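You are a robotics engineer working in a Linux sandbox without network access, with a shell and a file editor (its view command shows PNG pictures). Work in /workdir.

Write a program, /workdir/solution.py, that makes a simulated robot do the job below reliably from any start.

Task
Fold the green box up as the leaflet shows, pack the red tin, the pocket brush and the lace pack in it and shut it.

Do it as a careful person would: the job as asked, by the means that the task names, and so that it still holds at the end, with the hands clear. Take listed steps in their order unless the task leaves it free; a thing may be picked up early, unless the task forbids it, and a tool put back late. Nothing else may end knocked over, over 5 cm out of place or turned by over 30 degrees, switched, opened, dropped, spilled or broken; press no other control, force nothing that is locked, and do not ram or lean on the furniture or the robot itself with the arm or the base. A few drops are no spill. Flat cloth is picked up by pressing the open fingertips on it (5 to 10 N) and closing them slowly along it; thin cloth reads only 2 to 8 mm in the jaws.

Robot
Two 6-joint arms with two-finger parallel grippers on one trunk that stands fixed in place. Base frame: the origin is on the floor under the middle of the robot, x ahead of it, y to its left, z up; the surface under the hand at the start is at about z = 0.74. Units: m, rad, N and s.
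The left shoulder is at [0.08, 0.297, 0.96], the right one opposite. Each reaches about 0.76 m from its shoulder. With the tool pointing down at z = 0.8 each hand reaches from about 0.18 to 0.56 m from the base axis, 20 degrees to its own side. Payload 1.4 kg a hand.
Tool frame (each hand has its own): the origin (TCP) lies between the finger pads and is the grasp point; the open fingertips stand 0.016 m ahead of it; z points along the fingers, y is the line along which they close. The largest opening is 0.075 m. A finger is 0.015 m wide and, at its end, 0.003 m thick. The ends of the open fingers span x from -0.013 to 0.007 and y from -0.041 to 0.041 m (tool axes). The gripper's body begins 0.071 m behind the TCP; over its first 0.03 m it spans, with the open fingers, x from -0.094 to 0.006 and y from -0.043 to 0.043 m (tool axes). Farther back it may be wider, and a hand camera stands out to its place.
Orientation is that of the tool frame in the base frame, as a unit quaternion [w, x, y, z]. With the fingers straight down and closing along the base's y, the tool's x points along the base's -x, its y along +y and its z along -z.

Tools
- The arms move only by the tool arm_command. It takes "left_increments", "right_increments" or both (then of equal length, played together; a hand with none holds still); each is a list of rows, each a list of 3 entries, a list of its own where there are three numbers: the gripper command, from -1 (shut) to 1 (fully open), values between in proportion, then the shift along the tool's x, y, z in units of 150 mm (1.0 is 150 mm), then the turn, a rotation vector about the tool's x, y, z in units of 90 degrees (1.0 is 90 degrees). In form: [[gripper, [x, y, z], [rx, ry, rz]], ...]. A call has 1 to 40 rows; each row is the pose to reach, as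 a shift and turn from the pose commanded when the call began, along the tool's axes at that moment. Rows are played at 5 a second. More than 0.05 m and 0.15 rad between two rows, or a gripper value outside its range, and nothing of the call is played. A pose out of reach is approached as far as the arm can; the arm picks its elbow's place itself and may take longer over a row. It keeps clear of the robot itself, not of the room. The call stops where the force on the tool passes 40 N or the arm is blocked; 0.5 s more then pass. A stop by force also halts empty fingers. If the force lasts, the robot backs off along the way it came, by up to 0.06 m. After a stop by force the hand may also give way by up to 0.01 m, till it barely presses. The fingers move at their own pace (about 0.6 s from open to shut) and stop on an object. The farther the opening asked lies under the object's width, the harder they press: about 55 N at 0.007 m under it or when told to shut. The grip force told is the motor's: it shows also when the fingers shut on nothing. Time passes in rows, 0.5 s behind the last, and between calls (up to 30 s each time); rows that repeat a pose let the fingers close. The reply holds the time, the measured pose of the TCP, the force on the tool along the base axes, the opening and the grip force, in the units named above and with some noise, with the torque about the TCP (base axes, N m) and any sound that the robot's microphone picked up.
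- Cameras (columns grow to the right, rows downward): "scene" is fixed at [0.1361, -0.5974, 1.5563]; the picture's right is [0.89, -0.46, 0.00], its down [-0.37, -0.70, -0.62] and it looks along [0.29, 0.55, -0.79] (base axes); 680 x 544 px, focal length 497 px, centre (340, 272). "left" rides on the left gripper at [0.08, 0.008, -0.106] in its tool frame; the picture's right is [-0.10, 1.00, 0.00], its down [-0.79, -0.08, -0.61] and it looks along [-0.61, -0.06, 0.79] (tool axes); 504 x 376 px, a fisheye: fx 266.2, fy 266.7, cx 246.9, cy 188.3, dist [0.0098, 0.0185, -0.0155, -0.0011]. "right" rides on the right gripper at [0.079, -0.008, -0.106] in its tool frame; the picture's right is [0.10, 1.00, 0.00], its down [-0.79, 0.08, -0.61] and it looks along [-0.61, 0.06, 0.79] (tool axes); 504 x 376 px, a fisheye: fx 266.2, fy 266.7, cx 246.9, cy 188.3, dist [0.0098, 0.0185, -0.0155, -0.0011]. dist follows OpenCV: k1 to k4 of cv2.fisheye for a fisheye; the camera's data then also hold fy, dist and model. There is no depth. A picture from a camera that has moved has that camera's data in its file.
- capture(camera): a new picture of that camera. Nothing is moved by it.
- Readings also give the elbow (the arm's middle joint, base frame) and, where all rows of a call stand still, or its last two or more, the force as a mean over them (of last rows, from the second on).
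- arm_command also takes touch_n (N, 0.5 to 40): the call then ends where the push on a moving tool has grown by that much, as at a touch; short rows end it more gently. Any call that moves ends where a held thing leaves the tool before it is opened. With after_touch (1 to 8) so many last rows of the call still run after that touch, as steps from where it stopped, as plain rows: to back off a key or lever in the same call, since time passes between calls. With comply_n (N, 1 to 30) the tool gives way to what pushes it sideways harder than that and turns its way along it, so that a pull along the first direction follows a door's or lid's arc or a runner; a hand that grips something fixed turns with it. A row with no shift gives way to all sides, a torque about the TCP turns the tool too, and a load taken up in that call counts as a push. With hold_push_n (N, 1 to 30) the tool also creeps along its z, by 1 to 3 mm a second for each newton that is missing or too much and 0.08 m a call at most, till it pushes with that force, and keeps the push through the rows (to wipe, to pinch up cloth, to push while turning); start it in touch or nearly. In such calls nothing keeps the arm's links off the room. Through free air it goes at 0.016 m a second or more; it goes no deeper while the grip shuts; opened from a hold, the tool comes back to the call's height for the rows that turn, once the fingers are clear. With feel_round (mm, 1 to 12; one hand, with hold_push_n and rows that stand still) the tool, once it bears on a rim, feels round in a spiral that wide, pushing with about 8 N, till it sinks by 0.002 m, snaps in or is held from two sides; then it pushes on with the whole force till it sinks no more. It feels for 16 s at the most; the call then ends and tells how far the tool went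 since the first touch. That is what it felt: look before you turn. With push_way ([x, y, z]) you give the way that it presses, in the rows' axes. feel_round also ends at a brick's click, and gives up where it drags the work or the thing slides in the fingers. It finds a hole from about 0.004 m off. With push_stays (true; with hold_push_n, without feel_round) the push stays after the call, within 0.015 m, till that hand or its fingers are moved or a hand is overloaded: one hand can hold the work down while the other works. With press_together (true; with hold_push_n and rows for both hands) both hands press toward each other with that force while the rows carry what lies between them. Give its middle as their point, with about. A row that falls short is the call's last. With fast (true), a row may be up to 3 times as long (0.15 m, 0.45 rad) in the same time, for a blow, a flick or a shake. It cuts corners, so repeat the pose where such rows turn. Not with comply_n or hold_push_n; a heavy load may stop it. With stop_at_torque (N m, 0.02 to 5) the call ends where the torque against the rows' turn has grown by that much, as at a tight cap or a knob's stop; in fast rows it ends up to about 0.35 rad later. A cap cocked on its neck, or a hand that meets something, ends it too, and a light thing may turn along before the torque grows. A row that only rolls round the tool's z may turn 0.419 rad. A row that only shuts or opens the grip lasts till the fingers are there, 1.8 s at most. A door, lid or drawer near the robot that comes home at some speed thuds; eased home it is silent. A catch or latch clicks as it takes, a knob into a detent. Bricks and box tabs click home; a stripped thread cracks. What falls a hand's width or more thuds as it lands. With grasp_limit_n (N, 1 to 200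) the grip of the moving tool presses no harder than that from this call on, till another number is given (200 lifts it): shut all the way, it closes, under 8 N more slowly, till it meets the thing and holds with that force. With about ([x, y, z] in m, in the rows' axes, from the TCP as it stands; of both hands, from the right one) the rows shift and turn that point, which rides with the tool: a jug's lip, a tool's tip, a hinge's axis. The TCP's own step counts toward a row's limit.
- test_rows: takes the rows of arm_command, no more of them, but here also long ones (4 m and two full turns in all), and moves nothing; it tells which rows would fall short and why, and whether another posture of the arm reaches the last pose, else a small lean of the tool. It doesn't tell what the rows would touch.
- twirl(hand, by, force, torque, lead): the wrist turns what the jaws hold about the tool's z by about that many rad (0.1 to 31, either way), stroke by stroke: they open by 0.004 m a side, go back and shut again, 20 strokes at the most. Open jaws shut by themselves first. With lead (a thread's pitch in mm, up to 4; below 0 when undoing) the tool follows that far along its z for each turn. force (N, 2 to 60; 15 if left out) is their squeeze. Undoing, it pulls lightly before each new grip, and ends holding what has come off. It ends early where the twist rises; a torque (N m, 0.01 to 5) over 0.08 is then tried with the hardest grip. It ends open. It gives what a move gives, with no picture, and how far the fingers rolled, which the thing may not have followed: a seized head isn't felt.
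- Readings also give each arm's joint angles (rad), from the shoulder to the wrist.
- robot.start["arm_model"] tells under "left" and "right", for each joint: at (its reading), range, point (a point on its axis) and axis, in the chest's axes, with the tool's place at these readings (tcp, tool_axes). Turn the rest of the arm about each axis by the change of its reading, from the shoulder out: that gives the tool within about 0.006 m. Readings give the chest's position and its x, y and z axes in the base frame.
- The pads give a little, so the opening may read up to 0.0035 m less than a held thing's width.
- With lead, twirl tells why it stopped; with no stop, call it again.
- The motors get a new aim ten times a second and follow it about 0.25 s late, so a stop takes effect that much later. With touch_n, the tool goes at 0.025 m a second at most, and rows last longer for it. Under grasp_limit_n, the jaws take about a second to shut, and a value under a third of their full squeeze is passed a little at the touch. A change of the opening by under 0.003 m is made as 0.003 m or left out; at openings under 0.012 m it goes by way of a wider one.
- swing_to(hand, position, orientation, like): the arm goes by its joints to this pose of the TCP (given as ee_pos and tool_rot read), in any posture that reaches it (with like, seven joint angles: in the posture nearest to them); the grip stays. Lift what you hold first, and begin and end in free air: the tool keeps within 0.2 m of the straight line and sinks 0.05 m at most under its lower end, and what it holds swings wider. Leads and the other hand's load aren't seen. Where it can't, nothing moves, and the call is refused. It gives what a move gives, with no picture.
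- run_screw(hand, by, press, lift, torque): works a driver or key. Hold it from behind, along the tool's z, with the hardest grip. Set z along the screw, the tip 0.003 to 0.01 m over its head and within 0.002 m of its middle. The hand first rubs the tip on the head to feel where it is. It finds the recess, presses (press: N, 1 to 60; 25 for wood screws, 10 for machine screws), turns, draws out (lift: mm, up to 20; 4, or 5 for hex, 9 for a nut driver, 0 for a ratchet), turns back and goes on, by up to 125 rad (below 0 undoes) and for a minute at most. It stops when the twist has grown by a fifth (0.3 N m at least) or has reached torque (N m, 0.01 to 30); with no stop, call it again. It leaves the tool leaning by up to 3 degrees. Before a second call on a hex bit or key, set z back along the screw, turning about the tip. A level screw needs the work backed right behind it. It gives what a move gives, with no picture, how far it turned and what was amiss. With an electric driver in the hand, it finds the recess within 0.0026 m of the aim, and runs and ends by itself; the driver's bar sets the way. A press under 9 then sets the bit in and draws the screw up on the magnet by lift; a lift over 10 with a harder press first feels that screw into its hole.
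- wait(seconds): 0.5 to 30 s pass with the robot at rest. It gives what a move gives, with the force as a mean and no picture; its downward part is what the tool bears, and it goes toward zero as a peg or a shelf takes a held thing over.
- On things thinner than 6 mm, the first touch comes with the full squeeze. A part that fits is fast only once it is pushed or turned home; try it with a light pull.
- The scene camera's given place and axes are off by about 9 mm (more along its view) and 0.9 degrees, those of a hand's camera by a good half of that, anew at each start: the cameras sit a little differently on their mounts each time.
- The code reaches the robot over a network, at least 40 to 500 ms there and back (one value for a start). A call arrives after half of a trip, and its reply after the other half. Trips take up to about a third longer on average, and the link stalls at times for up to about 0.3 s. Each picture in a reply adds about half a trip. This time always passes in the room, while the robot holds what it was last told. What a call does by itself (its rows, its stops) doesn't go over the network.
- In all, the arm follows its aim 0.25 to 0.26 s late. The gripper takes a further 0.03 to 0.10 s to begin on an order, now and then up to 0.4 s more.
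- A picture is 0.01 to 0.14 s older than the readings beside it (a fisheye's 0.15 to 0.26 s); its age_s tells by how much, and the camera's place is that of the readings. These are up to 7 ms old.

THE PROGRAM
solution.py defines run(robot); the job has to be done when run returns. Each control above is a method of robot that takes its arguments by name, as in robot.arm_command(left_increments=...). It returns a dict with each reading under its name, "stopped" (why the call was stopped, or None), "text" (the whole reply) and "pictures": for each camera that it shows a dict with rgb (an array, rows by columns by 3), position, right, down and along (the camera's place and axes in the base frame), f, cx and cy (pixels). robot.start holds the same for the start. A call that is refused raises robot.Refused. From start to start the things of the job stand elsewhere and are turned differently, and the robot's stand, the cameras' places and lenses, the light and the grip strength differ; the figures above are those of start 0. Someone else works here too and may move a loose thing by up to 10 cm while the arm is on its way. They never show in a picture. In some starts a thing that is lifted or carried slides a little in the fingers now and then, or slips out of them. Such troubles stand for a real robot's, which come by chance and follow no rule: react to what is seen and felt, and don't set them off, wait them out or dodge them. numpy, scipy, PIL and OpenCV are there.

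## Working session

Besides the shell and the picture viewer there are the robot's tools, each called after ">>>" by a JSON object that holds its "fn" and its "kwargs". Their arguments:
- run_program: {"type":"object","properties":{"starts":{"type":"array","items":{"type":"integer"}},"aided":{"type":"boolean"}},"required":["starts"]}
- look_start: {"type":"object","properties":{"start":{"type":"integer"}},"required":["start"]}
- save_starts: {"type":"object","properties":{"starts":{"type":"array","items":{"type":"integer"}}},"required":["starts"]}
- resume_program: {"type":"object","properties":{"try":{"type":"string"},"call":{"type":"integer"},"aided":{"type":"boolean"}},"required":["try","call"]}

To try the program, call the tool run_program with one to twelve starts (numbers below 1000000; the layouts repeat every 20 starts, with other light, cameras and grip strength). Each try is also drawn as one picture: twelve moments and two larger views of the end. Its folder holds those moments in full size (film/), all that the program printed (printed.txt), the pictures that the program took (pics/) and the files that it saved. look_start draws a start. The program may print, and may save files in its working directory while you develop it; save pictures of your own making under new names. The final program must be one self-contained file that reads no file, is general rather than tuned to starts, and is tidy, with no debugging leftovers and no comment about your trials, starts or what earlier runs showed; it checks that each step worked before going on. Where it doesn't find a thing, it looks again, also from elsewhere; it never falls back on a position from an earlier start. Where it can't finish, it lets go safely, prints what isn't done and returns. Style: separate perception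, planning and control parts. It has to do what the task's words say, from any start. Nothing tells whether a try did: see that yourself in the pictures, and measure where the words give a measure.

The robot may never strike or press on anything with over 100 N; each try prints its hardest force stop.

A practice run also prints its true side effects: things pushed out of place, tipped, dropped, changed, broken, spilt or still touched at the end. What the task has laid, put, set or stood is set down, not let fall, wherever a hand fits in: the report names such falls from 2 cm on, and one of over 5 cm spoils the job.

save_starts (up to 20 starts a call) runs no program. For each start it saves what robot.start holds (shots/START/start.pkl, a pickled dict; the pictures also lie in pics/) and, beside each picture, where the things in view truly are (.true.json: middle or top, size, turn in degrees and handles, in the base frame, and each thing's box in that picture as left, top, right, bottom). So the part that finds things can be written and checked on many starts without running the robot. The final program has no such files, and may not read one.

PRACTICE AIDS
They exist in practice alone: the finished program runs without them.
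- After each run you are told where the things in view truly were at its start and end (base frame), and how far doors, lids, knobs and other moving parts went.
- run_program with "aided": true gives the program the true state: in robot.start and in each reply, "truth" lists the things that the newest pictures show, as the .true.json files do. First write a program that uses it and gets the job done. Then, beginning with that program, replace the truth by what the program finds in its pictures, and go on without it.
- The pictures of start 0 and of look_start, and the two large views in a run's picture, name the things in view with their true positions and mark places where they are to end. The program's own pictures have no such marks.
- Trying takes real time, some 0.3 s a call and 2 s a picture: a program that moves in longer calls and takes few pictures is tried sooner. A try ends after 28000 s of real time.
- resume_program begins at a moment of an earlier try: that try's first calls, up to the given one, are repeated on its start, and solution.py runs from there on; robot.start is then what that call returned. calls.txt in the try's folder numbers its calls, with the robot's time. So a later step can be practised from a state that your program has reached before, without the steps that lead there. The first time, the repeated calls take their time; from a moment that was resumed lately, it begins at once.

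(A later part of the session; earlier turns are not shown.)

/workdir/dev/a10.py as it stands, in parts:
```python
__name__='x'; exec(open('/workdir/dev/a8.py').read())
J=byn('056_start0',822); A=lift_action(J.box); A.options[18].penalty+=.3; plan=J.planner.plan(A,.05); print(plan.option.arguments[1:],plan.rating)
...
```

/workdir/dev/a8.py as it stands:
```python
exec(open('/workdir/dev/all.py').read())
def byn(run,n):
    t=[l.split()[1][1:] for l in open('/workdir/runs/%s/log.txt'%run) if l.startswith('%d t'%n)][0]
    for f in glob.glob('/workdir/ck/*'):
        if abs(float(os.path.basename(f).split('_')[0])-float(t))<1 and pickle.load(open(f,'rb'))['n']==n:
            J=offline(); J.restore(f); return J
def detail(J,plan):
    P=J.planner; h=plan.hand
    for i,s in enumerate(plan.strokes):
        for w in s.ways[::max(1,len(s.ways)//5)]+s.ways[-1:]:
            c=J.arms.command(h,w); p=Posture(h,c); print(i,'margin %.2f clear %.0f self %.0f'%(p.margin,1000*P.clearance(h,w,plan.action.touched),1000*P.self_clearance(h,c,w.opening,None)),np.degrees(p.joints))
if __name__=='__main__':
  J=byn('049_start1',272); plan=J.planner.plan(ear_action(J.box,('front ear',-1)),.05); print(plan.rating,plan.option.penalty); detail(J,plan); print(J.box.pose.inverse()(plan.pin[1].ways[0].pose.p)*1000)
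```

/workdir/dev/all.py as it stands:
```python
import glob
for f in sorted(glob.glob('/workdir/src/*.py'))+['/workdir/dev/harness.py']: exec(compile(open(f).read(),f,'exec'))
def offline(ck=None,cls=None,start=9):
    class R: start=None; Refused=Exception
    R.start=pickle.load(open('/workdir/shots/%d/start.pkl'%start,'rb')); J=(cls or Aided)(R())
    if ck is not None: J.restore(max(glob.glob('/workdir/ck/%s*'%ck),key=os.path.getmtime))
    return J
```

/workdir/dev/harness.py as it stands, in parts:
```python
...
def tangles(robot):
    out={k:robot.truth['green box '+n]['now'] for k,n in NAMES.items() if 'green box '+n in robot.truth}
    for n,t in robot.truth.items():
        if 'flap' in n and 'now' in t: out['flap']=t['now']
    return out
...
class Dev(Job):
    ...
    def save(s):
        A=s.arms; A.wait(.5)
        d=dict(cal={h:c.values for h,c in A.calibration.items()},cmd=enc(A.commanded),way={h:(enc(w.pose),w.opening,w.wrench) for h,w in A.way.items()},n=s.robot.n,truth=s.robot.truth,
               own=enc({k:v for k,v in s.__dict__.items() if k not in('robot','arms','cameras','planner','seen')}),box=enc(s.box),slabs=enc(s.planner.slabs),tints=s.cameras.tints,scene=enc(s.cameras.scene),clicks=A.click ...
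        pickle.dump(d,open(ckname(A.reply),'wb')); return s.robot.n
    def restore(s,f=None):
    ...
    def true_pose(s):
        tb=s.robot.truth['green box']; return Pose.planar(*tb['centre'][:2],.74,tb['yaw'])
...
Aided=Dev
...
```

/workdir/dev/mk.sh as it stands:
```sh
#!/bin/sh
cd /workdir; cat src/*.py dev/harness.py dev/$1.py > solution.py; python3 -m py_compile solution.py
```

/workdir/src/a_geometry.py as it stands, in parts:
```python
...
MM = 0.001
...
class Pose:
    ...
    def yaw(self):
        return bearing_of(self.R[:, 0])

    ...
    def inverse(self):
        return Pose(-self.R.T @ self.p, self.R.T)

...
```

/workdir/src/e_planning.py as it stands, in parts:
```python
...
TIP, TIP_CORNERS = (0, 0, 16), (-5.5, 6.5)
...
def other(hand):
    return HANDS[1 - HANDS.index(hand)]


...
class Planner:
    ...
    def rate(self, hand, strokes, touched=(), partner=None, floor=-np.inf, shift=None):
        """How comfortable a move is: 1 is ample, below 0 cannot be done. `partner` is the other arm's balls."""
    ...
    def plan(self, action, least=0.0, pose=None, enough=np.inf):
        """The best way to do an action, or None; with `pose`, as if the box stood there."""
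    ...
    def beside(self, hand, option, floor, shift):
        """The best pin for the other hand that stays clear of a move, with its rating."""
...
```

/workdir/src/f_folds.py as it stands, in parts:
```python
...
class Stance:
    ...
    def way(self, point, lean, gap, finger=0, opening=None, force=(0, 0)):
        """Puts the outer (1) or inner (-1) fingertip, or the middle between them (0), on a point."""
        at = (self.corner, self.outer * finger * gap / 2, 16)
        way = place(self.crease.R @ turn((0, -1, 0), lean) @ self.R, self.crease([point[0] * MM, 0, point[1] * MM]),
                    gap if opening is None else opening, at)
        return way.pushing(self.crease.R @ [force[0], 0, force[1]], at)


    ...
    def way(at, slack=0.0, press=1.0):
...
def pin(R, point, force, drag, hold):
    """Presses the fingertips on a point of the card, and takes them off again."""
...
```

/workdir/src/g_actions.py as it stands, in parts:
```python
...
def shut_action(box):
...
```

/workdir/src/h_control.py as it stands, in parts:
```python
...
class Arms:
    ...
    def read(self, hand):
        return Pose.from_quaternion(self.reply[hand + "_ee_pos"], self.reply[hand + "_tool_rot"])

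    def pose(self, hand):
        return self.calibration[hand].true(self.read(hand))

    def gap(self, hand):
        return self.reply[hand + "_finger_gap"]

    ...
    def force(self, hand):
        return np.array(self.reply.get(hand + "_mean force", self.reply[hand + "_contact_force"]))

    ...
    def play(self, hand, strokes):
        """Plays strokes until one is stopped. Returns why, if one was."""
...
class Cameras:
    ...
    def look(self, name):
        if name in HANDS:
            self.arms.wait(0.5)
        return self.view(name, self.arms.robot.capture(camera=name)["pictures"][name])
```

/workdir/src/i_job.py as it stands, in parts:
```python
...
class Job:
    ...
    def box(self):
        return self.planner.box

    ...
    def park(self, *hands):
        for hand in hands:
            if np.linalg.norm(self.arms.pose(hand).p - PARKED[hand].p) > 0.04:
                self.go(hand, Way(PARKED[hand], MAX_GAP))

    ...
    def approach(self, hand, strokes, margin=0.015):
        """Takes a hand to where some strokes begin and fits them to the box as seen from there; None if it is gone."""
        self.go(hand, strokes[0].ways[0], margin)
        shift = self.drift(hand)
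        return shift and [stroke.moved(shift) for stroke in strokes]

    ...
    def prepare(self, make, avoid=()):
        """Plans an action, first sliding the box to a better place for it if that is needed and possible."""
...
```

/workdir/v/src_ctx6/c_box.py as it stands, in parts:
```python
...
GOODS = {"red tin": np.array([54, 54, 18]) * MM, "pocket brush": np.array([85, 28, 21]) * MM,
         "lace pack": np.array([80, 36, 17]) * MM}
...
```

>>> {"fn": "run_program", "kwargs": {"starts": [20,21,30,31,33,34,37,38], "aided": true}}

```text
start 20: the program ran to its end; ended at 2252 s after 1004 calls; force stops 0; side effects: none; picture: runs/065_start20/film.png
truly, at the start (base frame, m): green box middle [0.463, -0.124, 0.741], turned 157.0 degrees; red tin middle [0.522, 0.193, 0.757], turned 31.0 degrees; green box inside top [0.462, -0.125, 0.743], turned 157.0 degrees; pocket brush middle [0.478, 0.266, 0.758], turned 31.0 degrees; lace pack middle [0.437, 0.335, 0.756], turned 31.0 degrees; green box right side middle [0.351, -0.077, 0.741], turned to -0.0 degrees (shut 90.0, open 0.0); goods board middle [0.483, 0.258, 0.744], turned 31.0 degrees; green box right front ear middle [0.393, 0.022, 0.741], turned to -0.0 degrees (shut 90.0, open 0.0); green box right back ear middle [0.31, -0.176, 0.741], turned to 0.0 degrees (shut 90.0, open 0.0); green box front wall middle [0.506, -0.021, 0.741], turned to -0.0 degrees (shut 90.0, open 0.0); green box back wall middle [0.42, -0.226, 0.741], turned to -0.0 degrees (shut 90.0, open 0.0); green box wall top middle [0.518, 0.008, 0.741], turned to -0.0 degrees (shut 90.0, open 0.0); green box right lid wing middle [0.277, -0.284, 0.741], turned to 0.0 degrees (shut 90.0, open 0.0);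 green box inner wall middle [0.53, 0.038, 0.741], turned to -0.0 degrees (shut 90.0, open 0.0); green box lid middle [0.379, -0.323, 0.741], turned to 0.0 degrees (shut 90.0, open 0.0); green box left side middle [0.574, -0.17, 0.741], turned to 0.0 degrees (shut 90.0, open 0.0)
truly, at the end (base frame, m): green box inside top [0.385, -0.119, 0.743], turned -174.0 degrees; goods board middle [0.483, 0.258, 0.744], turned 31.0 degrees; green box right back ear middle [0.331, -0.202, 0.771], turned to 89.5 degrees (shut 90.0, open 0.0)
truly, parts that move: green box right side turns from 90 (shut) to 0 (open) degrees: -0 at the start, -0 to 159.3 on the way, 89.9 at the end; green box right front ear turns from 90 (shut) to 0 (open) degrees: -0 at the start, -67.6 to 151.1 on the way, 89.6 at the end; green box right back ear turns from 90 (shut) to 0 (open) degrees: 0 at the start, -67.9 to 149 on the way, 89.5 at the end; green box front wall turns from 90 (shut) to 0 (open) degrees: -0 at the start, -0.2 to 90.5 on the way, 89.5 at the end; green box back wall turns from 90 (shut) to 0 (open) degrees: -0 at the start, -0.5 to 90.4 on the way, 87.9 at the end; green box wall top turns from 90 (shut) to 0 (open) degrees: -0 at the start, -0.4 to 97.2 on the way, 94.1 at the end; green box right lid wing turns from 90 (shut) to 0 (open) degrees: 0 at the start, 0 to 158.7 on the way, 93.7 at the end; green box inner wall turns from 90 (shut) to 0 (open) degrees: -0 at the start, -0 to 110.3 on the way, 85.2 at the end
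END fr90 ri94 in85 ba88 li94 fl86 s+90 fe+90 be+90 w+94 s-90 fe-90 be-90 w-94

start 21: the program ran to its end; ended at 2219 s after 1001 calls; force stops 0; side effects: none; picture: runs/065_start21/film.png
truly, at the start (base frame, m): green box middle [0.428, -0.223, 0.741], turned 145.0 degrees; red tin middle [0.513, 0.211, 0.757], turned -119.0 degrees; green box inside top [0.427, -0.224, 0.743], turned 145.0 degrees; pocket brush middle [0.588, 0.17, 0.758], turned -119.0 degrees; lace pack middle [0.658, 0.132, 0.756], turned -119.0 degrees; green box right side middle [0.329, -0.154, 0.741], turned to 0.0 degrees (shut 90.0, open 0.0); green box right back ear middle [0.268, -0.242, 0.741], turned to 0.0 degrees (shut 90.0, open 0.0); green box right front ear middle [0.391, -0.066, 0.741], turned to -0.0 degrees (shut 90.0, open 0.0); green box back wall middle [0.364, -0.314, 0.741], turned to -0.0 degrees (shut 90.0, open 0.0); green box front wall middle [0.492, -0.132, 0.741], turned to -0.0 degrees (shut 90.0, open 0.0); green box wall top middle [0.51, -0.106, 0.741], turned to -0.0 degrees (shut 90.0, open 0.0); green box inner wall middle [0.529, -0.08, 0.741], turned to -0.0 degrees (shut 90.0, open 0.0); green box left side middle [0.527, -0.292, 0.741], turned to -0.0 degrees (shut 90.0, open 0.0); green box right lid wing middle [0.212, -0.34, 0.741], turned to 0.0 degrees (shut 90.0, open 0.0); green box lid middle [0.304, -0.4, 0.741], turned to -0.0 degrees (shut 90.0, open 0.0); green box left back ear middle [0.465, -0.38, 0.741], turned to 0.0 degrees (shut 90.0, open 0.0)
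truly, at the end (base frame, m): green box middle [0.393, -0.094, 0.741], turned -173.0 degrees; green box inside top [0.393, -0.096, 0.743], turned -173.0 degrees; green box right back ear middle [0.341, -0.18, 0.771], turned to 89.5 degrees (shut 90.0, open 0.0)
truly, parts that move: green box right side turns from 90 (shut) to 0 (open) degrees: 0 at the start, 0 to 153 on the way, 89.8 at the end; green box right back ear turns from 90 (shut) to 0 (open) degrees: 0 at the start, -46.7 to 151.4 on the way, 89.5 at the end; green box right front ear turns from 90 (shut) to 0 (open) degrees: -0 at the start, -46.4 to 151.6 on the way, 89.6 at the end; green box back wall turns from 90 (shut) to 0 (open) degrees: -0 at the start, -1.5 to 90.4 on the way, 87.8 at the end; green box front wall turns from 90 (shut) to 0 (open) degrees: -0 at the start, -1.6 to 90.5 on the way, 89.5 at the end; green box wall top turns from 90 (shut) to 0 (open) degrees: -0 at the start, -4 to 97.3 on the way, 93.8 at the end; green box inner wall turns from 90 (shut) to 0 (open) degrees: -0 at the start, -0 to 110.2 on the way, 85.5 at the end; green box left side turns from 90 (shut) to 0 (open) degrees: -0 at the start, -0 to 148.3 on the way, 89.9 at the end
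END fr90 ri94 in86 ba88 li91 fl88 s+90 fe+90 be+90 w+94 s-90 fe-90 be-90 w-95

start 30: the program ran to its end; ended at 2583 s after 1086 calls; force stops 0; side effects: none; picture: runs/065_start30/film.png
truly, at the start (base frame, m): green box middle [0.285, -0.21, 0.741], turned -163.0 degrees; red tin middle [0.405, 0.219, 0.757], turned 135.0 degrees; green box inside top [0.285, -0.212, 0.743], turned -163.0 degrees; pocket brush middle [0.344, 0.159, 0.758], turned 135.0 degrees; lace pack middle [0.287, 0.103, 0.756], turned 135.0 degrees; goods board middle [0.351, 0.166, 0.744], turned 135.0 degrees; green box left side middle [0.4, -0.175, 0.741], turned to 0.0 degrees (shut 90.0, open 0.0); green box inner wall middle [0.234, -0.042, 0.741], turned to -0.0 degrees (shut 90.0, open 0.0); green box left front ear middle [0.369, -0.072, 0.741], turned to -0.0 degrees (shut 90.0, open 0.0); green box back wall middle [0.317, -0.316, 0.741], turned to -0.0 degrees (shut 90.0, open 0.0); green box left back ear middle [0.431, -0.278, 0.741], turned to 0.0 degrees (shut 90.0, open 0.0); green box front wall middle [0.253, -0.104, 0.741], turned to -0.0 degrees (shut 90.0, open 0.0); green box wall top middle [0.243, -0.073, 0.741], turned to -0.0 degrees (shut 90.0, open 0.0); green box right side middle [0.169, -0.245, 0.741], turned to -0.0 degrees (shut 90.0, open 0.0); green box right back ear middle [0.201, -0.348, 0.741], turned to 0.0 degrees (shut 90.0, open 0.0); green box right front ear middle [0.138, -0.142, 0.741], turned to -0.0 degrees (shut 90.0, open 0.0)
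truly, at the end (base frame, m): green box middle [0.418, -0.164, 0.741], turned -152.0 degrees; red tin middle [0.447, -0.096, 0.752], turned 19.0 degrees; green box inside top [0.419, -0.166, 0.743], turned -152.0 degrees; pocket brush middle [0.38, -0.159, 0.753], turned -152.0 degrees; lace pack middle [0.372, -0.127, 0.751], turned 28.0 degrees; green box right lid wing middle [0.381, -0.276, 0.859], turned to 92.7 degrees (shut 90.0, open 0.0); goods board middle [0.351, 0.166, 0.744], turned 135.0 degrees; green box lid flap middle [0.457, -0.236, 0.959], turned to 0.2 degrees (shut 90.0, open 0.0); green box right back ear middle [0.401, -0.263, 0.771], turned to 88.6 degrees (shut 90.0, open 0.0); green box right side middle [0.338, -0.208, 0.771], turned to 89.7 degrees (shut 90.0, open 0.0); green box lid middle [0.467, -0.255, 0.86], turned to 53.6 degrees (shut 90.0, open 0.0)
truly, parts that move: green box left side turns from 90 (shut) to 0 (open) degrees: 0 at the start, 0 to 148.2 on the way, 89.7 at the end; green box inner wall turns from 90 (shut) to 0 (open) degrees: -0 at the start, -0 to 109.9 on the way, 85.8 at the end; green box left front ear turns from 90 (shut) to 0 (open) degrees: -0 at the start, -27.8 to 151.2 on the way, 89.6 at the end; green box back wall turns from 90 (shut) to 0 (open) degrees: -0 at the start, -0.3 to 90.4 on the way, 82.4 at the end; green box left back ear turns from 90 (shut) to 0 (open) degrees: 0 at the start, -27.8 to 150.9 on the way, 88.6 at the end; green box front wall turns from 90 (shut) to 0 (open) degrees: -0 at the start, -1.8 to 90.5 on the way, 89.5 at the end; green box wall top turns from 90 (shut) to 0 (open) degrees: -0 at the start, -4.2 to 98.1 on the way, 93.4 at the end; green box right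 side turns from 90 (shut) to 0 (open) degrees: -0 at the start, -0 to 153.4 on the way, 89.7 at the end
FAILED shut the box cannot be made out
END fr90 ri93 in86 ba82 li54 s+90 fe+90 be+89 w+93 s-90 fe-90 be-89 w-92

start 31: the program ran to its end; ended at 776 s after 362 calls; force stops 0; side effects: none; picture: runs/065_start31/film.png
truly, at the start (base frame, m): green box middle [0.441, -0.197, 0.741], turned -179.0 degrees; red tin middle [0.593, 0.067, 0.757], turned 79.0 degrees; green box inside top [0.441, -0.199, 0.743], turned -179.0 degrees; pocket brush middle [0.51, 0.084, 0.758], turned 79.0 degrees; lace pack middle [0.432, 0.1, 0.756], turned 79.0 degrees; green box right side middle [0.32, -0.2, 0.741], turned to -0.0 degrees (shut 90.0, open 0.0); green box right front ear middle [0.318, -0.092, 0.741], turned to -0.0 degrees (shut 90.0, open 0.0); green box right back ear middle [0.322, -0.307, 0.741], turned to 0.0 degrees (shut 90.0, open 0.0); green box front wall middle [0.439, -0.086, 0.741], turned to -0.0 degrees (shut 90.0, open 0.0); green box wall top middle [0.438, -0.054, 0.741], turned to -0.0 degrees (shut 90.0, open 0.0); green box inner wall middle [0.437, -0.022, 0.741], turned to 0.0 degrees (shut 90.0, open 0.0); green box back wall middle [0.443, -0.308, 0.741], turned to -0.0 degrees (shut 90.0, open 0.0); green box right lid wing middle [0.336, -0.419, 0.741], turned to 0.0 degrees (shut 90.0, open 0.0); green box left side middle [0.561, -0.195, 0.741], turned to -0.0 degrees (shut 90.0, open 0.0); green box left front ear middle [0.559, -0.087, 0.741], turned to -0.0 degrees (shut 90.0, open 0.0); green box lid middle [0.445, -0.413, 0.741], turned to 0.0 degrees (shut 90.0, open 0.0)
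truly, at the end (base frame, m): green box middle [0.37, -0.229, 0.742], turned -176.0 degrees; red tin middle [0.593, 0.067, 0.757], turned 79.0 degrees; green box inside top [0.37, -0.231, 0.743], turned -176.0 degrees; pocket brush middle [0.51, 0.084, 0.758], turned 79.0 degrees; lace pack middle [0.432, 0.1, 0.756], turned 79.0 degrees; green box right lid wing middle [0.275, -0.456, 0.742], turned to 0.1 degrees (shut 90.0, open 0.0); green box lid flap middle [0.39, -0.546, 0.742], turned to 0.0 degrees (shut 90.0, open 0.0); green box lid middle [0.384, -0.445, 0.741], turned to 0.0 degrees (shut 90.0, open 0.0); green box right back ear middle [0.312, -0.312, 0.772], turned to 88.8 degrees (shut 90.0, open 0.0); green box back wall middle [0.377, -0.34, 0.741], turned to 0.3 degrees (shut 90.0, open 0.0); green box right side middle [0.277, -0.235, 0.771], turned to 87.7 degrees (shut 90.0, open 0.0); green box left back ear middle [0.436, -0.304, 0.77], turned to 88.8 degrees (shut 90.0, open 0.0); green box left lid wing middle [0.493, -0.441, 0.742], turned to 0.2 degrees (shut 90.0, open 0.0)
truly, parts that move: green box right side turns from 90 (shut) to 0 (open) degrees: -0 at the start, -0 to 159.7 on the way, 87.7 at the end; green box right front ear turns from 90 (shut) to 0 (open) degrees: -0 at the start, -69 to 151.1 on the way, 89.1 at the end; green box right back ear turns from 90 (shut) to 0 (open) degrees: 0 at the start, -69.3 to 151.1 on the way, 88.8 at the end; green box front wall turns from 90 (shut) to 0 (open) degrees: -0 at the start, -1 to 0.6 on the way, -0.9 at the end; green box wall top turns from 90 (shut) to 0 (open) degrees: -0 at the start, -0 to 0.4 on the way, 0.4 at the end; green box inner wall turns from 90 (shut)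 to 0 (open) degrees: 0 at the start, 0 to 0.3 on the way, 0.3 at the end; green box back wall turns from 90 (shut) to 0 (open) degrees: -0 at the start, -0.3 to 0.3 on the way, 0.3 at the end; green box right lid wing turns from 90 (shut) to 0 (open) degrees: 0 at the start, 0 to 0.1 on the way, 0.1 at the end
FAILED turn_ears neither hand can reach to ear
END s+88 fe+89 be+89 s-91 fe--40 be-89

start 33: the program ran to its end; ended at 2206 s after 973 calls; force stops 0; side effects: none; picture: runs/065_start33/film.png
truly, at the start (base frame, m): green box middle [0.419, -0.118, 0.741], turned -178.0 degrees; red tin middle [0.454, 0.15, 0.757], turned -89.0 degrees; green box inside top [0.419, -0.12, 0.743], turned -178.0 degrees; pocket brush middle [0.539, 0.151, 0.758], turned -89.0 degrees; lace pack middle [0.619, 0.152, 0.756], turned -89.0 degrees; green box right side middle [0.299, -0.123, 0.741], turned to -0.0 degrees (shut 90.0, open 0.0); green box right front ear middle [0.294, -0.016, 0.741], turned to -0.0 degrees (shut 90.0, open 0.0); green box right back ear middle [0.303, -0.231, 0.741], turned to 0.0 degrees (shut 90.0, open 0.0); green box front wall middle [0.414, -0.007, 0.741], turned to -0.0 degrees (shut 90.0, open 0.0); green box wall top middle [0.413, 0.025, 0.741], turned to -0.0 degrees (shut 90.0, open 0.0); green box back wall middle [0.424, -0.229, 0.741], turned to -0.0 degrees (shut 90.0, open 0.0); green box inner wall middle [0.412, 0.057, 0.741], turned to -0.0 degrees (shut 90.0, open 0.0); green box left side middle [0.54, -0.113, 0.741], turned to 0.0 degrees (shut 90.0, open 0.0); green box left front ear middle [0.535, -0.005, 0.741], turned to -0.0 degrees (shut 90.0, open 0.0); green box right lid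 wing middle [0.319, -0.342, 0.741], turned to 0.0 degrees (shut 90.0, open 0.0); green box left back ear middle [0.544, -0.22, 0.741], turned to 0.0 degrees (shut 90.0, open 0.0)
truly, at the end (base frame, m): green box inside top [0.363, -0.157, 0.743], turned 178.0 degrees; green box right back ear middle [0.298, -0.232, 0.771], turned to 89.5 degrees (shut 90.0, open 0.0); green box back wall middle [0.36, -0.238, 0.771], turned to 87.8 degrees (shut 90.0, open 0.0); green box right lid wing middle [0.276, -0.156, 0.778], turned to 90.7 degrees (shut 90.0, open 0.0); green box right side middle [0.271, -0.153, 0.771], turned to 89.8 degrees (shut 90.0, open 0.0)
truly, parts that move: green box right side turns from 90 (shut) to 0 (open) degrees: -0 at the start, -0 to 156.5 on the way, 89.8 at the end; green box right front ear turns from 90 (shut) to 0 (open) degrees: -0 at the start, -58.3 to 151.9 on the way, 89.6 at the end; green box right back ear turns from 90 (shut) to 0 (open) degrees: 0 at the start, -58.6 to 150.6 on the way, 89.5 at the end; green box front wall turns from 90 (shut) to 0 (open) degrees: -0 at the start, -1.5 to 90.6 on the way, 89.5 at the end; green box wall top turns from 90 (shut) to 0 (open) degrees: -0 at the start, -3.8 to 97.2 on the way, 93.9 at the end; green box back wall turns from 90 (shut) to 0 (open) degrees: -0 at the start, -0.4 to 90.4 on the way, 87.8 at the end; green box inner wall turns from 90 (shut) to 0 (open) degrees: -0 at the start, -0 to 110.2 on the way, 85.4 at the end; green box left side turns from 90 (shut) to 0 (open) degrees: 0 at the start, 0 to 153 on the way, 90.3 at the end
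END fr90 ri94 in85 ba88 li92 fl88 s+90 fe+90 be+90 w+91 s-90 fe-90 be-90 w-96

start 34: the program ran to its end; ended at 2520 s after 1061 calls; force stops 0; side effects: none; picture: runs/065_start34/film.png
truly, at the start (base frame, m): green box middle [0.362, -0.159, 0.741], turned 175.0 degrees; red tin middle [0.261, 0.217, 0.757], turned -117.0 degrees; green box inside top [0.362, -0.161, 0.743], turned 175.0 degrees; pocket brush middle [0.337, 0.178, 0.758], turned -117.0 degrees; lace pack middle [0.408, 0.142, 0.756], turned -117.0 degrees; goods board middle [0.328, 0.183, 0.744], turned -117.0 degrees; green box right side middle [0.242, -0.148, 0.741], turned to -0.0 degrees (shut 90.0, open 0.0); green box inner wall middle [0.379, 0.015, 0.741], turned to -0.0 degrees (shut 90.0, open 0.0); green box right front ear middle [0.252, -0.041, 0.741], turned to -0.0 degrees (shut 90.0, open 0.0); green box wall top middle [0.376, -0.017, 0.741], turned to -0.0 degrees (shut 90.0, open 0.0); green box front wall middle [0.373, -0.049, 0.741], turned to -0.0 degrees (shut 90.0, open 0.0); green box right back ear middle [0.232, -0.255, 0.741], turned to 0.0 degrees (shut 90.0, open 0.0); green box back wall middle [0.352, -0.269, 0.741], turned to -0.0 degrees (shut 90.0, open 0.0); green box left side middle [0.482, -0.171, 0.741], turned to 0.0 degrees (shut 90.0, open 0.0); green box left front ear middle [0.492, -0.063, 0.741], turned to -0.0 degrees (shut 90.0, open 0.0); green box left back ear middle [0.472, -0.278, 0.741], turned to 0.0 degrees (shut 90.0, open 0.0)
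truly, at the end (base frame, m): green box middle [0.396, -0.178, 0.741], turned -160.0 degrees; red tin middle [0.324, -0.163, 0.752], turned -165.0 degrees; green box inside top [0.397, -0.179, 0.743], turned -160.0 degrees; pocket brush middle [0.373, -0.21, 0.753], turned -158.0 degrees; lace pack middle [0.391, -0.139, 0.751], turned -156.0 degrees; green box right lid wing middle [0.342, -0.284, 0.859], turned to 88.2 degrees (shut 90.0, open 0.0); goods board middle [0.328, 0.182, 0.744], turned -117.0 degrees; green box lid flap middle [0.424, -0.254, 0.958], turned to 4.0 degrees (shut 90.0, open 0.0); green box lid middle [0.432, -0.275, 0.86], turned to 53.5 degrees (shut 90.0, open 0.0); green box right back ear middle [0.365, -0.273, 0.771], turned to 88.6 degrees (shut 90.0, open 0.0); green box right side middle [0.31, -0.209, 0.771], turned to 89.8 degrees (shut 90.0, open 0.0); green box back wall middle [0.431, -0.272, 0.763], turned to 48.6 degrees (shut 90.0, open 0.0)
truly, parts that move: green box right side turns from 90 (shut) to 0 (open) degrees: -0 at the start, -0 to 157.2 on the way, 89.8 at the end; green box inner wall turns from 90 (shut) to 0 (open) degrees: -0 at the start, -0 to 110.9 on the way, 84.6 at the end; green box right front ear turns from 90 (shut) to 0 (open) degrees: -0 at the start, -60.5 to 150.1 on the way, 89.6 at the end; green box wall top turns from 90 (shut) to 0 (open) degrees: -0 at the start, -3.3 to 97.4 on the way, 94.7 at the end; green box front wall turns from 90 (shut) to 0 (open) degrees: -0 at the start, -1.1 to 90.5 on the way, 89.6 at the end; green box right back ear turns from 90 (shut) to 0 (open) degrees: 0 at the start, -60.8 to 150.4 on the way, 88.6 at the end; green box back wall turns from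 90 (shut) to 0 (open) degrees: -0 at the start, -0.2 to 90.4 on the way, 48.6 at the end; green box left side turns from 90 (shut) to 0 (open) degrees: 0 at the start, 0 to 151.8 on the way, 90.5 at the end
FAILED shut the box cannot be made out
END fr90 ri95 in85 ba49 li54 fl4 s+90 fe+90 be+89 w+88 s-90 fe-90 be-89 w-93

start 37: the program ran to its end; ended at 1818 s after 777 calls; force stops 0; side effects: none; picture: runs/065_start37/film.png
truly, at the start (base frame, m): green box middle [0.404, -0.183, 0.741], turned 153.0 degrees; red tin middle [0.671, 0.175, 0.757], turned 103.0 degrees; green box inside top [0.404, -0.185, 0.743], turned 153.0 degrees; pocket brush middle [0.588, 0.155, 0.758], turned 103.0 degrees; lace pack middle [0.51, 0.137, 0.756], turned 103.0 degrees; green box right side middle [0.297, -0.127, 0.741], turned to -0.0 degrees (shut 90.0, open 0.0); green box right front ear middle [0.347, -0.032, 0.741], turned to -0.0 degrees (shut 90.0, open 0.0); green box right back ear middle [0.248, -0.223, 0.741], turned to 0.0 degrees (shut 90.0, open 0.0); green box front wall middle [0.455, -0.085, 0.741], turned to -0.0 degrees (shut 90.0, open 0.0); green box back wall middle [0.353, -0.281, 0.741], turned to -0.0 degrees (shut 90.0, open 0.0); green box wall top middle [0.47, -0.056, 0.741], turned to -0.0 degrees (shut 90.0, open 0.0); green box inner wall middle [0.485, -0.028, 0.741], turned to -0.0 degrees (shut 90.0, open 0.0); green box right lid wing middle [0.206, -0.328, 0.741], turned to 0.0 degrees (shut 90.0, open 0.0); green box left side middle [0.511, -0.239, 0.741], turned to -0.0 degrees (shut 90.0, open 0.0); green box lid middle [0.304, -0.375, 0.741], turned to -0.0 degrees (shut 90.0, open 0.0); green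 box left front ear middle [0.561, -0.143, 0.741], turned to -0.0 degrees (shut 90.0, open 0.0)
truly, at the end (base frame, m): green box middle [0.385, -0.098, 0.741], turned 177.0 degrees; red tin middle [0.671, 0.175, 0.757], turned 103.0 degrees; green box inside top [0.385, -0.1, 0.743], turned 177.0 degrees; pocket brush middle [0.588, 0.155, 0.758], turned 103.0 degrees; lace pack middle [0.51, 0.137, 0.756], turned 103.0 degrees; green box lid flap middle [0.373, -0.333, 0.899], turned to 72.7 degrees (shut 90.0, open 0.0); green box right lid wing middle [0.291, -0.267, 0.847], turned to 94.4 degrees (shut 90.0, open 0.0); green box lid middle [0.375, -0.283, 0.827], turned to 0.1 degrees (shut 90.0, open 0.0); green box left lid wing middle [0.461, -0.276, 0.847], turned to 94.4 degrees (shut 90.0, open 0.0); green box right back ear middle [0.319, -0.174, 0.77], turned to 88.1 degrees (shut 90.0, open 0.0); green box back wall middle [0.38, -0.202, 0.76], turned to 39.5 degrees (shut 90.0, open 0.0)
truly, parts that move: green box right side turns from 90 (shut) to 0 (open) degrees: -0 at the start, -0 to 158.8 on the way, 90.8 at the end; green box right front ear turns from 90 (shut) to 0 (open) degrees: -0 at the start, -65.9 to 152.1 on the way, 89.6 at the end; green box right back ear turns from 90 (shut) to 0 (open) degrees: 0 at the start, -66.2 to 149.2 on the way, 88.1 at the end; green box front wall turns from 90 (shut) to 0 (open) degrees: -0 at the start, -1.8 to 90.5 on the way, 89.5 at the end; green box back wall turns from 90 (shut) to 0 (open) degrees: -0 at the start, -1.4 to 88.4 on the way, 39.5 at the end; green box wall top turns from 90 (shut) to 0 (open) degrees: -0 at the start, -4.1 to 98.2 on the way, 94 at the end; green box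 inner wall turns from 90 (shut) to 0 (open) degrees: -0 at the start, -0 to 107.4 on the way, 85.3 at the end; green box right lid wing turns from 90 (shut) to 0 (open) degrees: 0 at the start, 0 to 158.3 on the way, 94.4 at the end
FAILED pack the red tin is out of reach
END fr90 ri94 in85 ba40 fl73 s+91 fe+90 be+88 w+94 s-90 fe-90 be-89 w-94

start 38: the program ran to its end; ended at 2544 s after 1075 calls; force stops 0; side effects: none; picture: runs/065_start38/film.png
truly, at the start (base frame, m): green box middle [0.302, -0.256, 0.741], turned 143.0 degrees; red tin middle [0.457, 0.129, 0.757], turned 98.0 degrees; green box inside top [0.301, -0.257, 0.743], turned 143.0 degrees; pocket brush middle [0.372, 0.117, 0.758], turned 98.0 degrees; lace pack middle [0.293, 0.106, 0.756], turned 98.0 degrees; green box front wall middle [0.369, -0.168, 0.741], turned to -0.0 degrees (shut 90.0, open 0.0); green box wall top middle [0.389, -0.143, 0.741], turned to -0.0 degrees (shut 90.0, open 0.0); green box inner wall middle [0.408, -0.117, 0.741], turned to -0.0 degrees (shut 90.0, open 0.0); green box right front ear middle [0.272, -0.097, 0.741], turned to -0.0 degrees (shut 90.0, open 0.0); green box left front ear middle [0.463, -0.244, 0.741], turned to -0.0 degrees (shut 90.0, open 0.0); green box right side middle [0.206, -0.183, 0.741], turned to 0.0 degrees (shut 90.0, open 0.0); green box left side middle [0.398, -0.33, 0.741], turned to -0.0 degrees (shut 90.0, open 0.0); green box back wall middle [0.234, -0.344, 0.741], turned to -0.0 degrees (shut 90.0, open 0.0); goods board middle [0.382, 0.119, 0.744], turned 98.0 degrees; green box right back ear middle [0.141, -0.268, 0.741], turned to 0.0 degrees (shut 90.0, open 0.0); green box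 left back ear middle [0.332, -0.415, 0.741], turned to 0.0 degrees (shut 90.0, open 0.0)
truly, at the end (base frame, m): green box middle [0.392, -0.105, 0.741], turned -174.0 degrees; green box inside top [0.392, -0.107, 0.743], turned -174.0 degrees; green box right back ear middle [0.338, -0.19, 0.771], turned to 89.5 degrees (shut 90.0, open 0.0); goods board middle [0.382, 0.119, 0.744], turned 98.0 degrees
truly, parts that move: green box front wall turns from 90 (shut) to 0 (open) degrees: -0 at the start, -0.8 to 90.5 on the way, 89.5 at the end; green box wall top turns from 90 (shut) to 0 (open) degrees: -0 at the start, -3 to 97 on the way, 87.7 at the end; green box inner wall turns from 90 (shut) to 0 (open) degrees: -0 at the start, -0 to 107.1 on the way, 91.6 at the end; green box right front ear turns from 90 (shut) to 0 (open) degrees: -0 at the start, -39.3 to 151.7 on the way, 89.6 at the end; green box left front ear turns from 90 (shut) to 0 (open) degrees: -0 at the start, -27.8 to 151.3 on the way, 89.6 at the end; green box right side turns from 90 (shut) to 0 (open) degrees: 0 at the start, 0 to 151.1 on the way, 89.4 at the end; green box left side turns from 90 (shut) to 0 (open) degrees: -0 at the start, -0 to 148.1 on the way, 89.3 at the end; green box back wall turns from 90 (shut) to 0 (open) degrees: -0 at the start, -1.2 to 90.4 on the way, 87.8 at the end
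END fr90 ri88 in92 ba88 li92 fl88 s+89 fe+90 be+90 w+92 s-89 fe-90 be-90 w-93
```

```bash
cd /workdir; for s in 30 34; do echo == $s; grep -v "left the tool" runs/065_start$s/log.txt | sed -n '/DONE roll_front/,$p' | grep -v "goods\|transfer\|item drift" | cut -c1-170; done; echo == 31; tail -6 runs/065_start31/log.txt | cut -c1-170; echo == 37; tail -4 runs/065_start37/log.txt | cut -c1-170
```

```text
== 30
570 DONE roll_front t1320 fr90 ri94 in86 s+91 fe+90 be+89 s-90 fe-90 be-89
587 t1355 o51 drag r r1.00 p0.00#0 ~2:  | v3 0.83 at (391,-101,177) d [-1  1] -1.0
608 t1397 o53 pry r r1.00 p0.00#45 ~0: fl28 TRUE fl23 | v3 0.93 at (391,-103,177) d [0 2] 0.2
627 t1442 o55 swing r r1.00 p0.00#15 ~1: fl75 | v3 0.95 at (392,-105,177) d [-1  1] -0.1
648 t1485 o57 pry r r0.94 p0.05#6 ~2: w+24 | v3 0.93 at (392,-105,177) d [0 0] -0.2
667 t1532 o59 swing r r1.00 p0.00#0 ~2: w+75 | v3 0.92 at (392,-105,177) d [1 0] -0.3
684 t1584 o61 fold r r1.00 p0.00#0 ~1: w+97 TRUE w+94 | v3 0.92 at (391,-105,177) d [1 0] -0.0
708 t1637 o63 pry r r1.00 p0.00#45 ~2: w-23 | v4 0.92 at (389,-103,176) d [ 2 -2] -0.8
727 t1681 o65 swing r r1.00 p0.00#0 ~1: w-75 | v3 0.95 at (389,-105,176) d [0 2] 0.4
744 t1730 o67 fold r r1.00 p0.00#18 ~2: w-95 | v3 0.92 at (389,-106,176) d [0 1] -0.1
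745 DONE crease_lid t1731 fr90 ri94 in86 fl73 s+91 fe+90 be+89 w+94 s-90 fe-90 be-88 w-94
770 t1798 o70 lift r r1.00 p0.10#18 pin ~3 ~2: ba18 li-2 fl73 | v3 0.91 at (388,-107,176) d [1 1] -0.4
801 t1877 o73 raise r r1.00 p0.10#18 pin ~2 ~1: ba41 w+97 w-96 | v3 0.80 at (388,-106,176) d [0 0] -0.1
802 DONE raise_back t1879 fr90 ri94 in86 ba40 fl73 s+91 fe+90 be+90 w+94 s-90 fe-90 be-89 w-94
892 DONE pack t2118 fr90 ri94 in86 ba40 fl73 s+91 fe+90 be+90 w+94 s-90 fe-90 be-89 w-94
908 t2162 o89 drag r r1.00 p0.00#0 ~1:  | v3 0.73 at (377,-138,178) d [-2 -2] 0.1
962 t2276 o92 shut r r1.00 p0.31#49 pin ~6 ~0: ba80 li53 fl49 w+90 w-90 | v3 0.71 at (361,-220,175) d [13 82] -2.8
979 t2334 o94 shut r r0.98 p0.26#41 pin ~MOVED: ba53 fl53 w+93 | v4 0.80 at (388,-162,163) d [-22 -60] -12.2
1029 t2442 o97 shut r r0.88 p0.33#42 pin ~1 ~4: ba48 fl9 TRUE fl-4 | v3 0.83 at (438,-104,206) d [-32 -71] 42.5
FAILED the box cannot be made out
== 34
539 DONE roll_front t1248 fr90 ri94 in86 s+91 fe+90 be+88 s-91 fe-90 be-89
551 t1274 o48 drag r r1.00 p0.00#0 ~MOVED:  | v3 0.79 at (373,-136,162) d [0 0] 0.1
567 t1302 o50 drag r r1.00 p0.00#0 ~0:  | v3 0.86 at (389,-103,177) d [1 3] -0.6
588 t1342 o52 pry r r1.00 p0.00#45 ~3: fl28 TRUE fl24 | v3 0.93 at (388,-105,177) d [1 2] 0.0
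607 t1386 o54 swing r r1.00 p0.00#15 ~1: fl74 | v3 0.97 at (390,-105,177) d [-2  0] -0.3
628 t1427 o56 pry r r0.88 p0.05#6 ~2:  | v3 0.94 at (391,-104,178) d [ 0 -1] 0.4
649 t1471 o58 pry r r0.72 p0.00#0 ~2: w+21 TRUE w+18 | v3 0.91 at (391,-103,178) d [ 0 -1] 0.9
668 t1516 o60 swing r r0.96 p0.00#0 ~2: w+66 | v3 0.89 at (394,-107,179) d [-3  4] 0.0
685 t1566 o62 fold r r1.00 p0.00#0 ~2: w+93 | v3 0.93 at (394,-107,178) d [0 0] -0.1
706 t1613 o64 pry r r0.86 p0.05#51 ~1: w-24 | v3 0.93 at (392,-106,178) d [ 1 -2] -0.7
726 t1656 o66 swing r r1.00 p0.00#0 ~1: w-76 | v3 0.94 at (401,-109,177) d [-9  3] -0.7
743 t1703 o68 fold r r1.00 p0.00#18 ~3: w-97 | v3 0.95 at (400,-109,177) d [1 0] -0.1
744 DONE crease_lid t1704 fr90 ri94 in86 fl72 s+91 fe+90 be+88 w+92 s-91 fe-90 be-88 w-95
769 t1770 o71 lift r r1.00 p0.10#18 pin ~2 ~1: ba17 w-95 | v3 0.82 at (400,-111,177) d [0 2] 0.4
801 t1848 o74 raise r r1.00 p0.10#18 pin ~1 ~2: ba41 w-97 | v3 0.77 at (400,-110,177) d [ 0 -1] 0.1
802 DONE raise_back t1850 fr90 ri94 in86 ba40 fl72 s+91 fe+90 be+89 w+92 s-91 fe-90 be-89 w-95
878 DONE pack t2037 fr90 ri94 in86 ba40 fl72 s+91 fe+90 be+89 w+92 s-91 fe-90 be-89 w-95
894 t2092 o88 drag r r1.00 p0.00#0 ~1:  | v3 0.68 at (392,-102,185) d [-2  2] -0.7
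944 t2197 o91 shut r r1.00 p0.31#49 pin ~3 ~2: ba70 li66 fl34 be+90 w+90 w-90 TRUE ba80 li55 fl47 | v3 0.60 at (362,-181,165) d [37 75] -20.7
957 t2261 o93 shut r r0.68 p0.19#32 pin ~MOVED: ba52 li55 TRUE fl47 | v3 0.62 at (404,-124,164) d [-26 -66] -0.4
974 t2333 o95 drag r r0.92 p0.18#62 ~3: ba49 li54 fl50 be+88 be-87 w-94 | v3 0.83 at (383,-141,167) d [13 -7] 0.9
992 t2384 o97 drag r r0.92 p0.18#62 ~3: ba46 fl48 | v3 0.81 at (367,-171,170) d [12 -3] 1.0
1008 t2407 o99 drag l r1.00 p0.30#26 ~3:  | v3 0.75 at (375,-199,170) d [ 0 -1] 0.0
FAILED the box cannot be made out
== 31
277 t565 o24 drag r r1.00 p0.01#0 ~5: s+89 fe+-38 | v3 0.85 at (411,-178,155) d [-4  1] -0.0
301 t629 o27 ear r r0.73 p0.00#15 pin ~2 ~2: be-90 | v3 0.86 at (410,-177,155) d [1 0] 0.1
317 t658 o29 drag r r1.00 p0.01#105 ~3:  | v3 0.85 at (382,-215,186) d [-4  1] -1.4
336 t700 o32 ear r r1.00 p0.07#6 pin ~2 ~MOVED:  | v3 0.85 at (383,-215,186) d [0 0] -0.1
360 t765 o35 ear r r1.00 p0.07#6 pin ~2 ~0: fe+90 | v3 0.86 at (382,-216,185) d [1 1] -0.1
FAILED neither hand can reach to ear
== 37
763 t1791 o68 raise r r1.00 p0.10#18 pin ~2 ~3: ba39 li0 fl73 w+98 | v4 0.69 at (392,-104,176) d [0 0] 0.2
764 DONE raise_back t1792 fr90 ri94 in85 ba40 fl73 s+91 fe+90 be+88 w+94 s-90 fe-90 be-89 w-94
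775 t1814 o69 goods red tin [-268.9 -287.5   17. ] 0
FAILED the red tin is out of reach
```

```bash
cd /workdir && for s in 20 21 33 38; do echo == $s; grep -v "left the tool" runs/065_start$s/log.txt | sed -n '/DONE raise_back/,$p' | grep -v "DONE\|goods\|item drift" | cut -c1-150; done; grep -h " roll \| seat " runs/065_start*/log.txt | cut -c1-90; grep -h "  !" runs/065_start*/log.txt | grep -v "left the tool\|click" | cut -c1-170; grep "  ! 9[0-9][0-9]" runs/065_start3[04]/log.txt | cut -c1-170
```

```text
== 20
  transfer pick left 0.84 (0, -24, 0)
  transfer pick left 0.92 (0, -12, 0)
  transfer pick left 0.68 (0, -24, 8)
940 t2122 o92 drag r r1.00 p0.00#0 ~0: w+96 | v3 0.77 at (388,-98,186) d [ 2 -2] -0.1
1001 t2245 o95 shut r r1.00 p0.31#49 pin ~1 ~2: ba86 li94 fl90 be+90 w+90 w-90 | v5 0.82 at (390,-109,187) d [-1 11] 1.1
== 21
  transfer pick left 0.84 (0, -24, 0)
  transfer pick left 0.55 (0, -34, -8)
  transfer rake left 0.55 (np.float64(0.09582485683428843), 52, -90)
  transfer rake left 0.72 (np.float64(0.04439623747483956), 36, 0)
  transfer pick left 0.64 (0, -12, -8)
917 t2044 o92 drag r r1.00 p0.00#0 ~1: be-89 | v3 0.78 at (391,-96,186) d [-1 -3] -0.4
936 t2091 o95 shut r r1.00 p0.26#41 pin ~2 ~MOVED: fl75 | v3 0.85 at (392,-97,186) d [-1  0] 0.1
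998 t2212 o98 shut r r1.00 p0.26#41 pin ~2 ~4: ba86 li93 fl90 w+90 w-90 | v5 0.80 at (393,-103,186) d [0 7] -0.1
== 33
  transfer pick left 0.84 (0, -24, 0)
  transfer pick left 0.92 (180, -12, 0)
  transfer rake left 0.76 (np.float64(0.0340483283518197), 36, 0)
  transfer pick left 0.68 (180, -24, 8)
911 t2080 o90 drag r r0.98 p0.06#2 ~2:  | v3 0.70 at (359,-157,178) d [ 1 -3] 0.4
970 t2198 o93 shut r r0.97 p0.26#41 pin ~2 ~0: ba86 li93 fl90 be+90 w+90 w-90 | v5 0.74 at (358,-156,178) d [ 1 -1] -0.2
== 38
  transfer pick left 0.84 (0, 0, 8)
  transfer pick right 0.76 (0, -12, -8)
  transfer pick right 0.68 (0, -24, 8)
998 t2376 o103 drag r r1.00 p0.00#0 ~1: w+97 TRUE fl73 | v3 0.74 at (390,-97,185) d [ 0 -3] -1.0
1011 t2409 o105 shut r r1.00 p0.31#49 pin ~MOVED: fl78 TRUE li0 | v3 0.82 at (389,-98,185) d [1 0] 0.4
1072 t2536 o108 shut r r1.00 p0.31#49 pin ~0 ~1: ba87 li92 fl90 w+90 w-90 | v5 0.80 at (392,-108,185) d [-1 10] 0.1
549 t1204 o48 roll l r0.55 p0.00#0 pin ~0 ~2: fr88 ri95 in90 TRUE ri80 in99 | v5 0.88 at (
570 t1249 o50 seat r r1.00 p0.00#0 ~1: ri98 in89 | v5 0.89 at (375,-81,170) d [0 0] 0.0
453 t1045 o43 roll l r0.98 p0.08#2 pin ~1 ~MOVED: fr2 ri-9 in22 s+93 fe+88 be-91 TRUE ri-0
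533 t1186 o46 roll l r0.85 p0.08#2 pin ~3 ~4: fr89 ri88 in90 s+91 fe+85 fe-86 TRUE ri80 in
554 t1231 o48 seat r r1.00 p0.00#0 ~2:  TRUE ri94 | v5 0.82 at (376,-69,169) d [3 1] 0.0
464 t1117 o44 roll l r0.85 p0.17#4 pin ~2 ~MOVED: ri-7 in20 TRUE ri0 | v5 0.93 at (387,-12
548 t1273 o47 roll l r0.83 p0.17#4 pin ~1 ~0: fr89 ri91 in90 fe+86 TRUE ri80 in99 | v5 0.9
569 t1319 o49 seat r r1.00 p0.00#0 ~1: ri93 | v5 0.92 at (389,-115,162) d [0 0] -0.2
535 t1201 o46 roll l r0.57 p0.17#4 pin ~1 ~1: fr89 ri94 in91 TRUE ri80 in99 | v5 0.91 at (
556 t1248 o48 seat r r1.00 p0.00#0 ~1: ri97 | v5 0.94 at (371,-113,186) d [1 0] 0.0
517 t1202 o44 roll l r0.16 p0.08#2 pin ~1 ~2: fr89 ri90 in90 fe+86 TRUE ri77 in102 | v5 0.
538 t1247 o46 seat r r1.00 p0.00#0 ~1: ri93 | v5 0.90 at (373,-136,162) d [-1  0] -0.1
497 t1151 o42 roll l r1.00 p0.00#0 pin ~1 ~2: fr90 ri93 in90 TRUE ri80 in99 | v5 0.82 at (
518 t1198 o44 seat r r1.00 p0.00#0 ~2: ri97 | v5 0.83 at (359,-77,178) d [1 1] 0.1
515 t1228 o53 roll l r0.29 p0.17#4 pin ~1 ~MOVED: ri-6 in21 | v5 0.88 at (402,-182,155) d 
556 t1327 o58 roll l r0.68 p0.23#6 pin ~2 ~MOVED: ri-10 in24 TRUE ri-0 in17 | v5 0.91 at (
637 t1481 o61 roll l r0.87 p0.23#6 pin ~1 ~0: fr88 ri90 in90 fe+87 TRUE ri79 in100 | v5 0.
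658 t1528 o63 seat r r1.00 p0.00#0 ~2: ri93 | v5 0.90 at (385,-214,162) d [0 2] -0.2
  ! 332 arm_command right hand out of reach, approached as far as the arm can: row 11 (row 11: the arm would meet the other arm; short by 0.003 m and 0.07 rad)
  ! 364 arm_command right hand out of reach, approached as far as the arm can: row 11 (row 11: the arm would meet the other arm; short by 0.004 m and 0.087 rad)
```

```bash
cd /workdir && python3 - <<'EOF'
__name__='x'; exec(open('/workdir/dev/a8.py').read())
for r,n in (('065_start30',908),('065_start34',894)):
    J=byn(r,n); p=J.planner.plan(shut_action(J.box),.05); print(p.hand,p.rating,p.option.penalty,p.action.options.index(p.option))
    I=J.box.pose.inverse(); w=p.pin[1].ways[-1]; print(I(w.pose(np.array(TIP)*MM))*1000,(I.R@w.pose.R).round(2).tolist(),I.R@w.wrench[:3])
    act=shut_action(J.box)
    for k,o in enumerate(act.options):
        if k>=32:
            r1=J.planner.rate('right',o.strokes,act.touched); 
            print(k,'%.2f:%.2f'%(o.penalty,r1), '%.2f'%J.planner.beside('right',o,-1,None)[0] if r1>0 else '',end=' | ')
    print()
EOF
```

```text
right 1.0 0.31166666666666665 49
[-35. -78.  62.] [[1.0, 0.0, 0.0], [0.0, -0.24, 0.97], [0.0, -0.97, -0.24]] [  0.   4. -16.]
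32 0.19:0.49 0.34 | 33 0.19:0.67 0.03 | 34 0.27:0.41 0.90 | 35 0.27:0.70 0.55 | 36 0.19:-1.00  | 37 0.19:-0.82  | 38 0.27:-1.00  | 39 0.27:-0.66  | 40 0.26:1.00 0.29 | 41 0.26:1.00 0.94 | 42 0.33:1.00 0.45 | 43 0.33:1.00 1.00 | 44 0.26:-1.00  | 45 0.26:-1.00  | 46 0.33:-1.00  | 47 0.33:-1.00  | 48 0.31:0.70 0.29 | 49 0.31:1.00 1.00 | 50 0.39:0.33 0.29 | 51 0.39:0.70 0.99 | 52 0.31:-1.00  | 53 0.31:-1.00  | 54 0.39:-1.00  | 55 0.39:-1.00  | 
right 1.0 0.31166666666666665 49
[-48. -78.  62.] [[1.0, 0.0, 0.0], [0.0, -0.24, 0.97], [0.0, -0.97, -0.24]] [ -0.   4. -16.]
32 0.19:0.04 -0.27 | 33 0.19:0.37 -0.42 | 34 0.27:-0.12  | 35 0.27:0.43 -0.00 | 36 0.19:-1.00  | 37 0.19:-1.00  | 38 0.27:-1.00  | 39 0.27:-1.00  | 40 0.26:0.98 -0.64 | 41 0.26:1.00 0.36 | 42 0.33:1.00 -0.20 | 43 0.33:1.00 0.76 | 44 0.26:-1.00  | 45 0.26:-1.00  | 46 0.33:-1.00  | 47 0.33:-1.00  | 48 0.31:0.72 -0.73 | 49 0.31:1.00 1.00 | 50 0.39:0.36 -0.64 | 51 0.39:1.00 1.00 | 52 0.31:-1.00  | 53 0.31:-1.00  | 54 0.39:-1.00  | 55 0.39:-1.00  | 
```

```bash
cd /workdir && cat > dev/x3.py <<'EOF'
def run(robot):
    J=Aided(robot); J.restore(); A=J.arms
    for n in GOODS: J.planner.slabs.pop(n,None)
    plan=J.prepare(shut_action); h=plan.hand; g=other(h); st=plan.option.arguments[0]
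    J.park(h); pin=J.approach(g,plan.pin); J.cameras.look('scene'); t0=J.true_pose(); A.play(g,pin[:2]); B=J.box.pose.inverse()
    f=lambda v:','.join('%.0f'%x for x in v)
    def pk(tag):
        J.cameras.look('scene'); t=tangles(J.robot); d=t0.inverse()@J.true_pose(); P=B@A.pose(h); W=B@A.way[h].pose; gap=A.gap(h)
        a=lambda P,gap,f:(P(np.array([st.corner*MM,st.outer*f*gap/2,.016]))*1000)[[1,2]]
        print(tag,f([t[k] for k in ('back','lid','flap',('wing',1),('wing',-1))]),'rear',f(a(P,gap,1)),'lag',f(a(P,gap,1)-a(W,A.way[h].opening,1)),'fr',f(a(P,gap,-1)),'pin',f(B(A.pose(g)(np.array(TIP)*MM))*1000),'F',f(B.R@A.force(g)),'box',f([*d.p[:2]*1000,d.yaw(),J.robot.truth['green box'].get('tilt',0)]))
    pk('pin'); S=J.approach(h,plan.strokes)
    print('ck',J.save(),h,plan.action.options.index(plan.option),'%.2f'%plan.rating)
    for k,s in enumerate(S):
        A.play(h,[s]); pk(k); J.cameras.look(g)
    A.play(g,pin[2:]); pk('off')
EOF
sh dev/mk.sh x3
```

```text
(no output)
```

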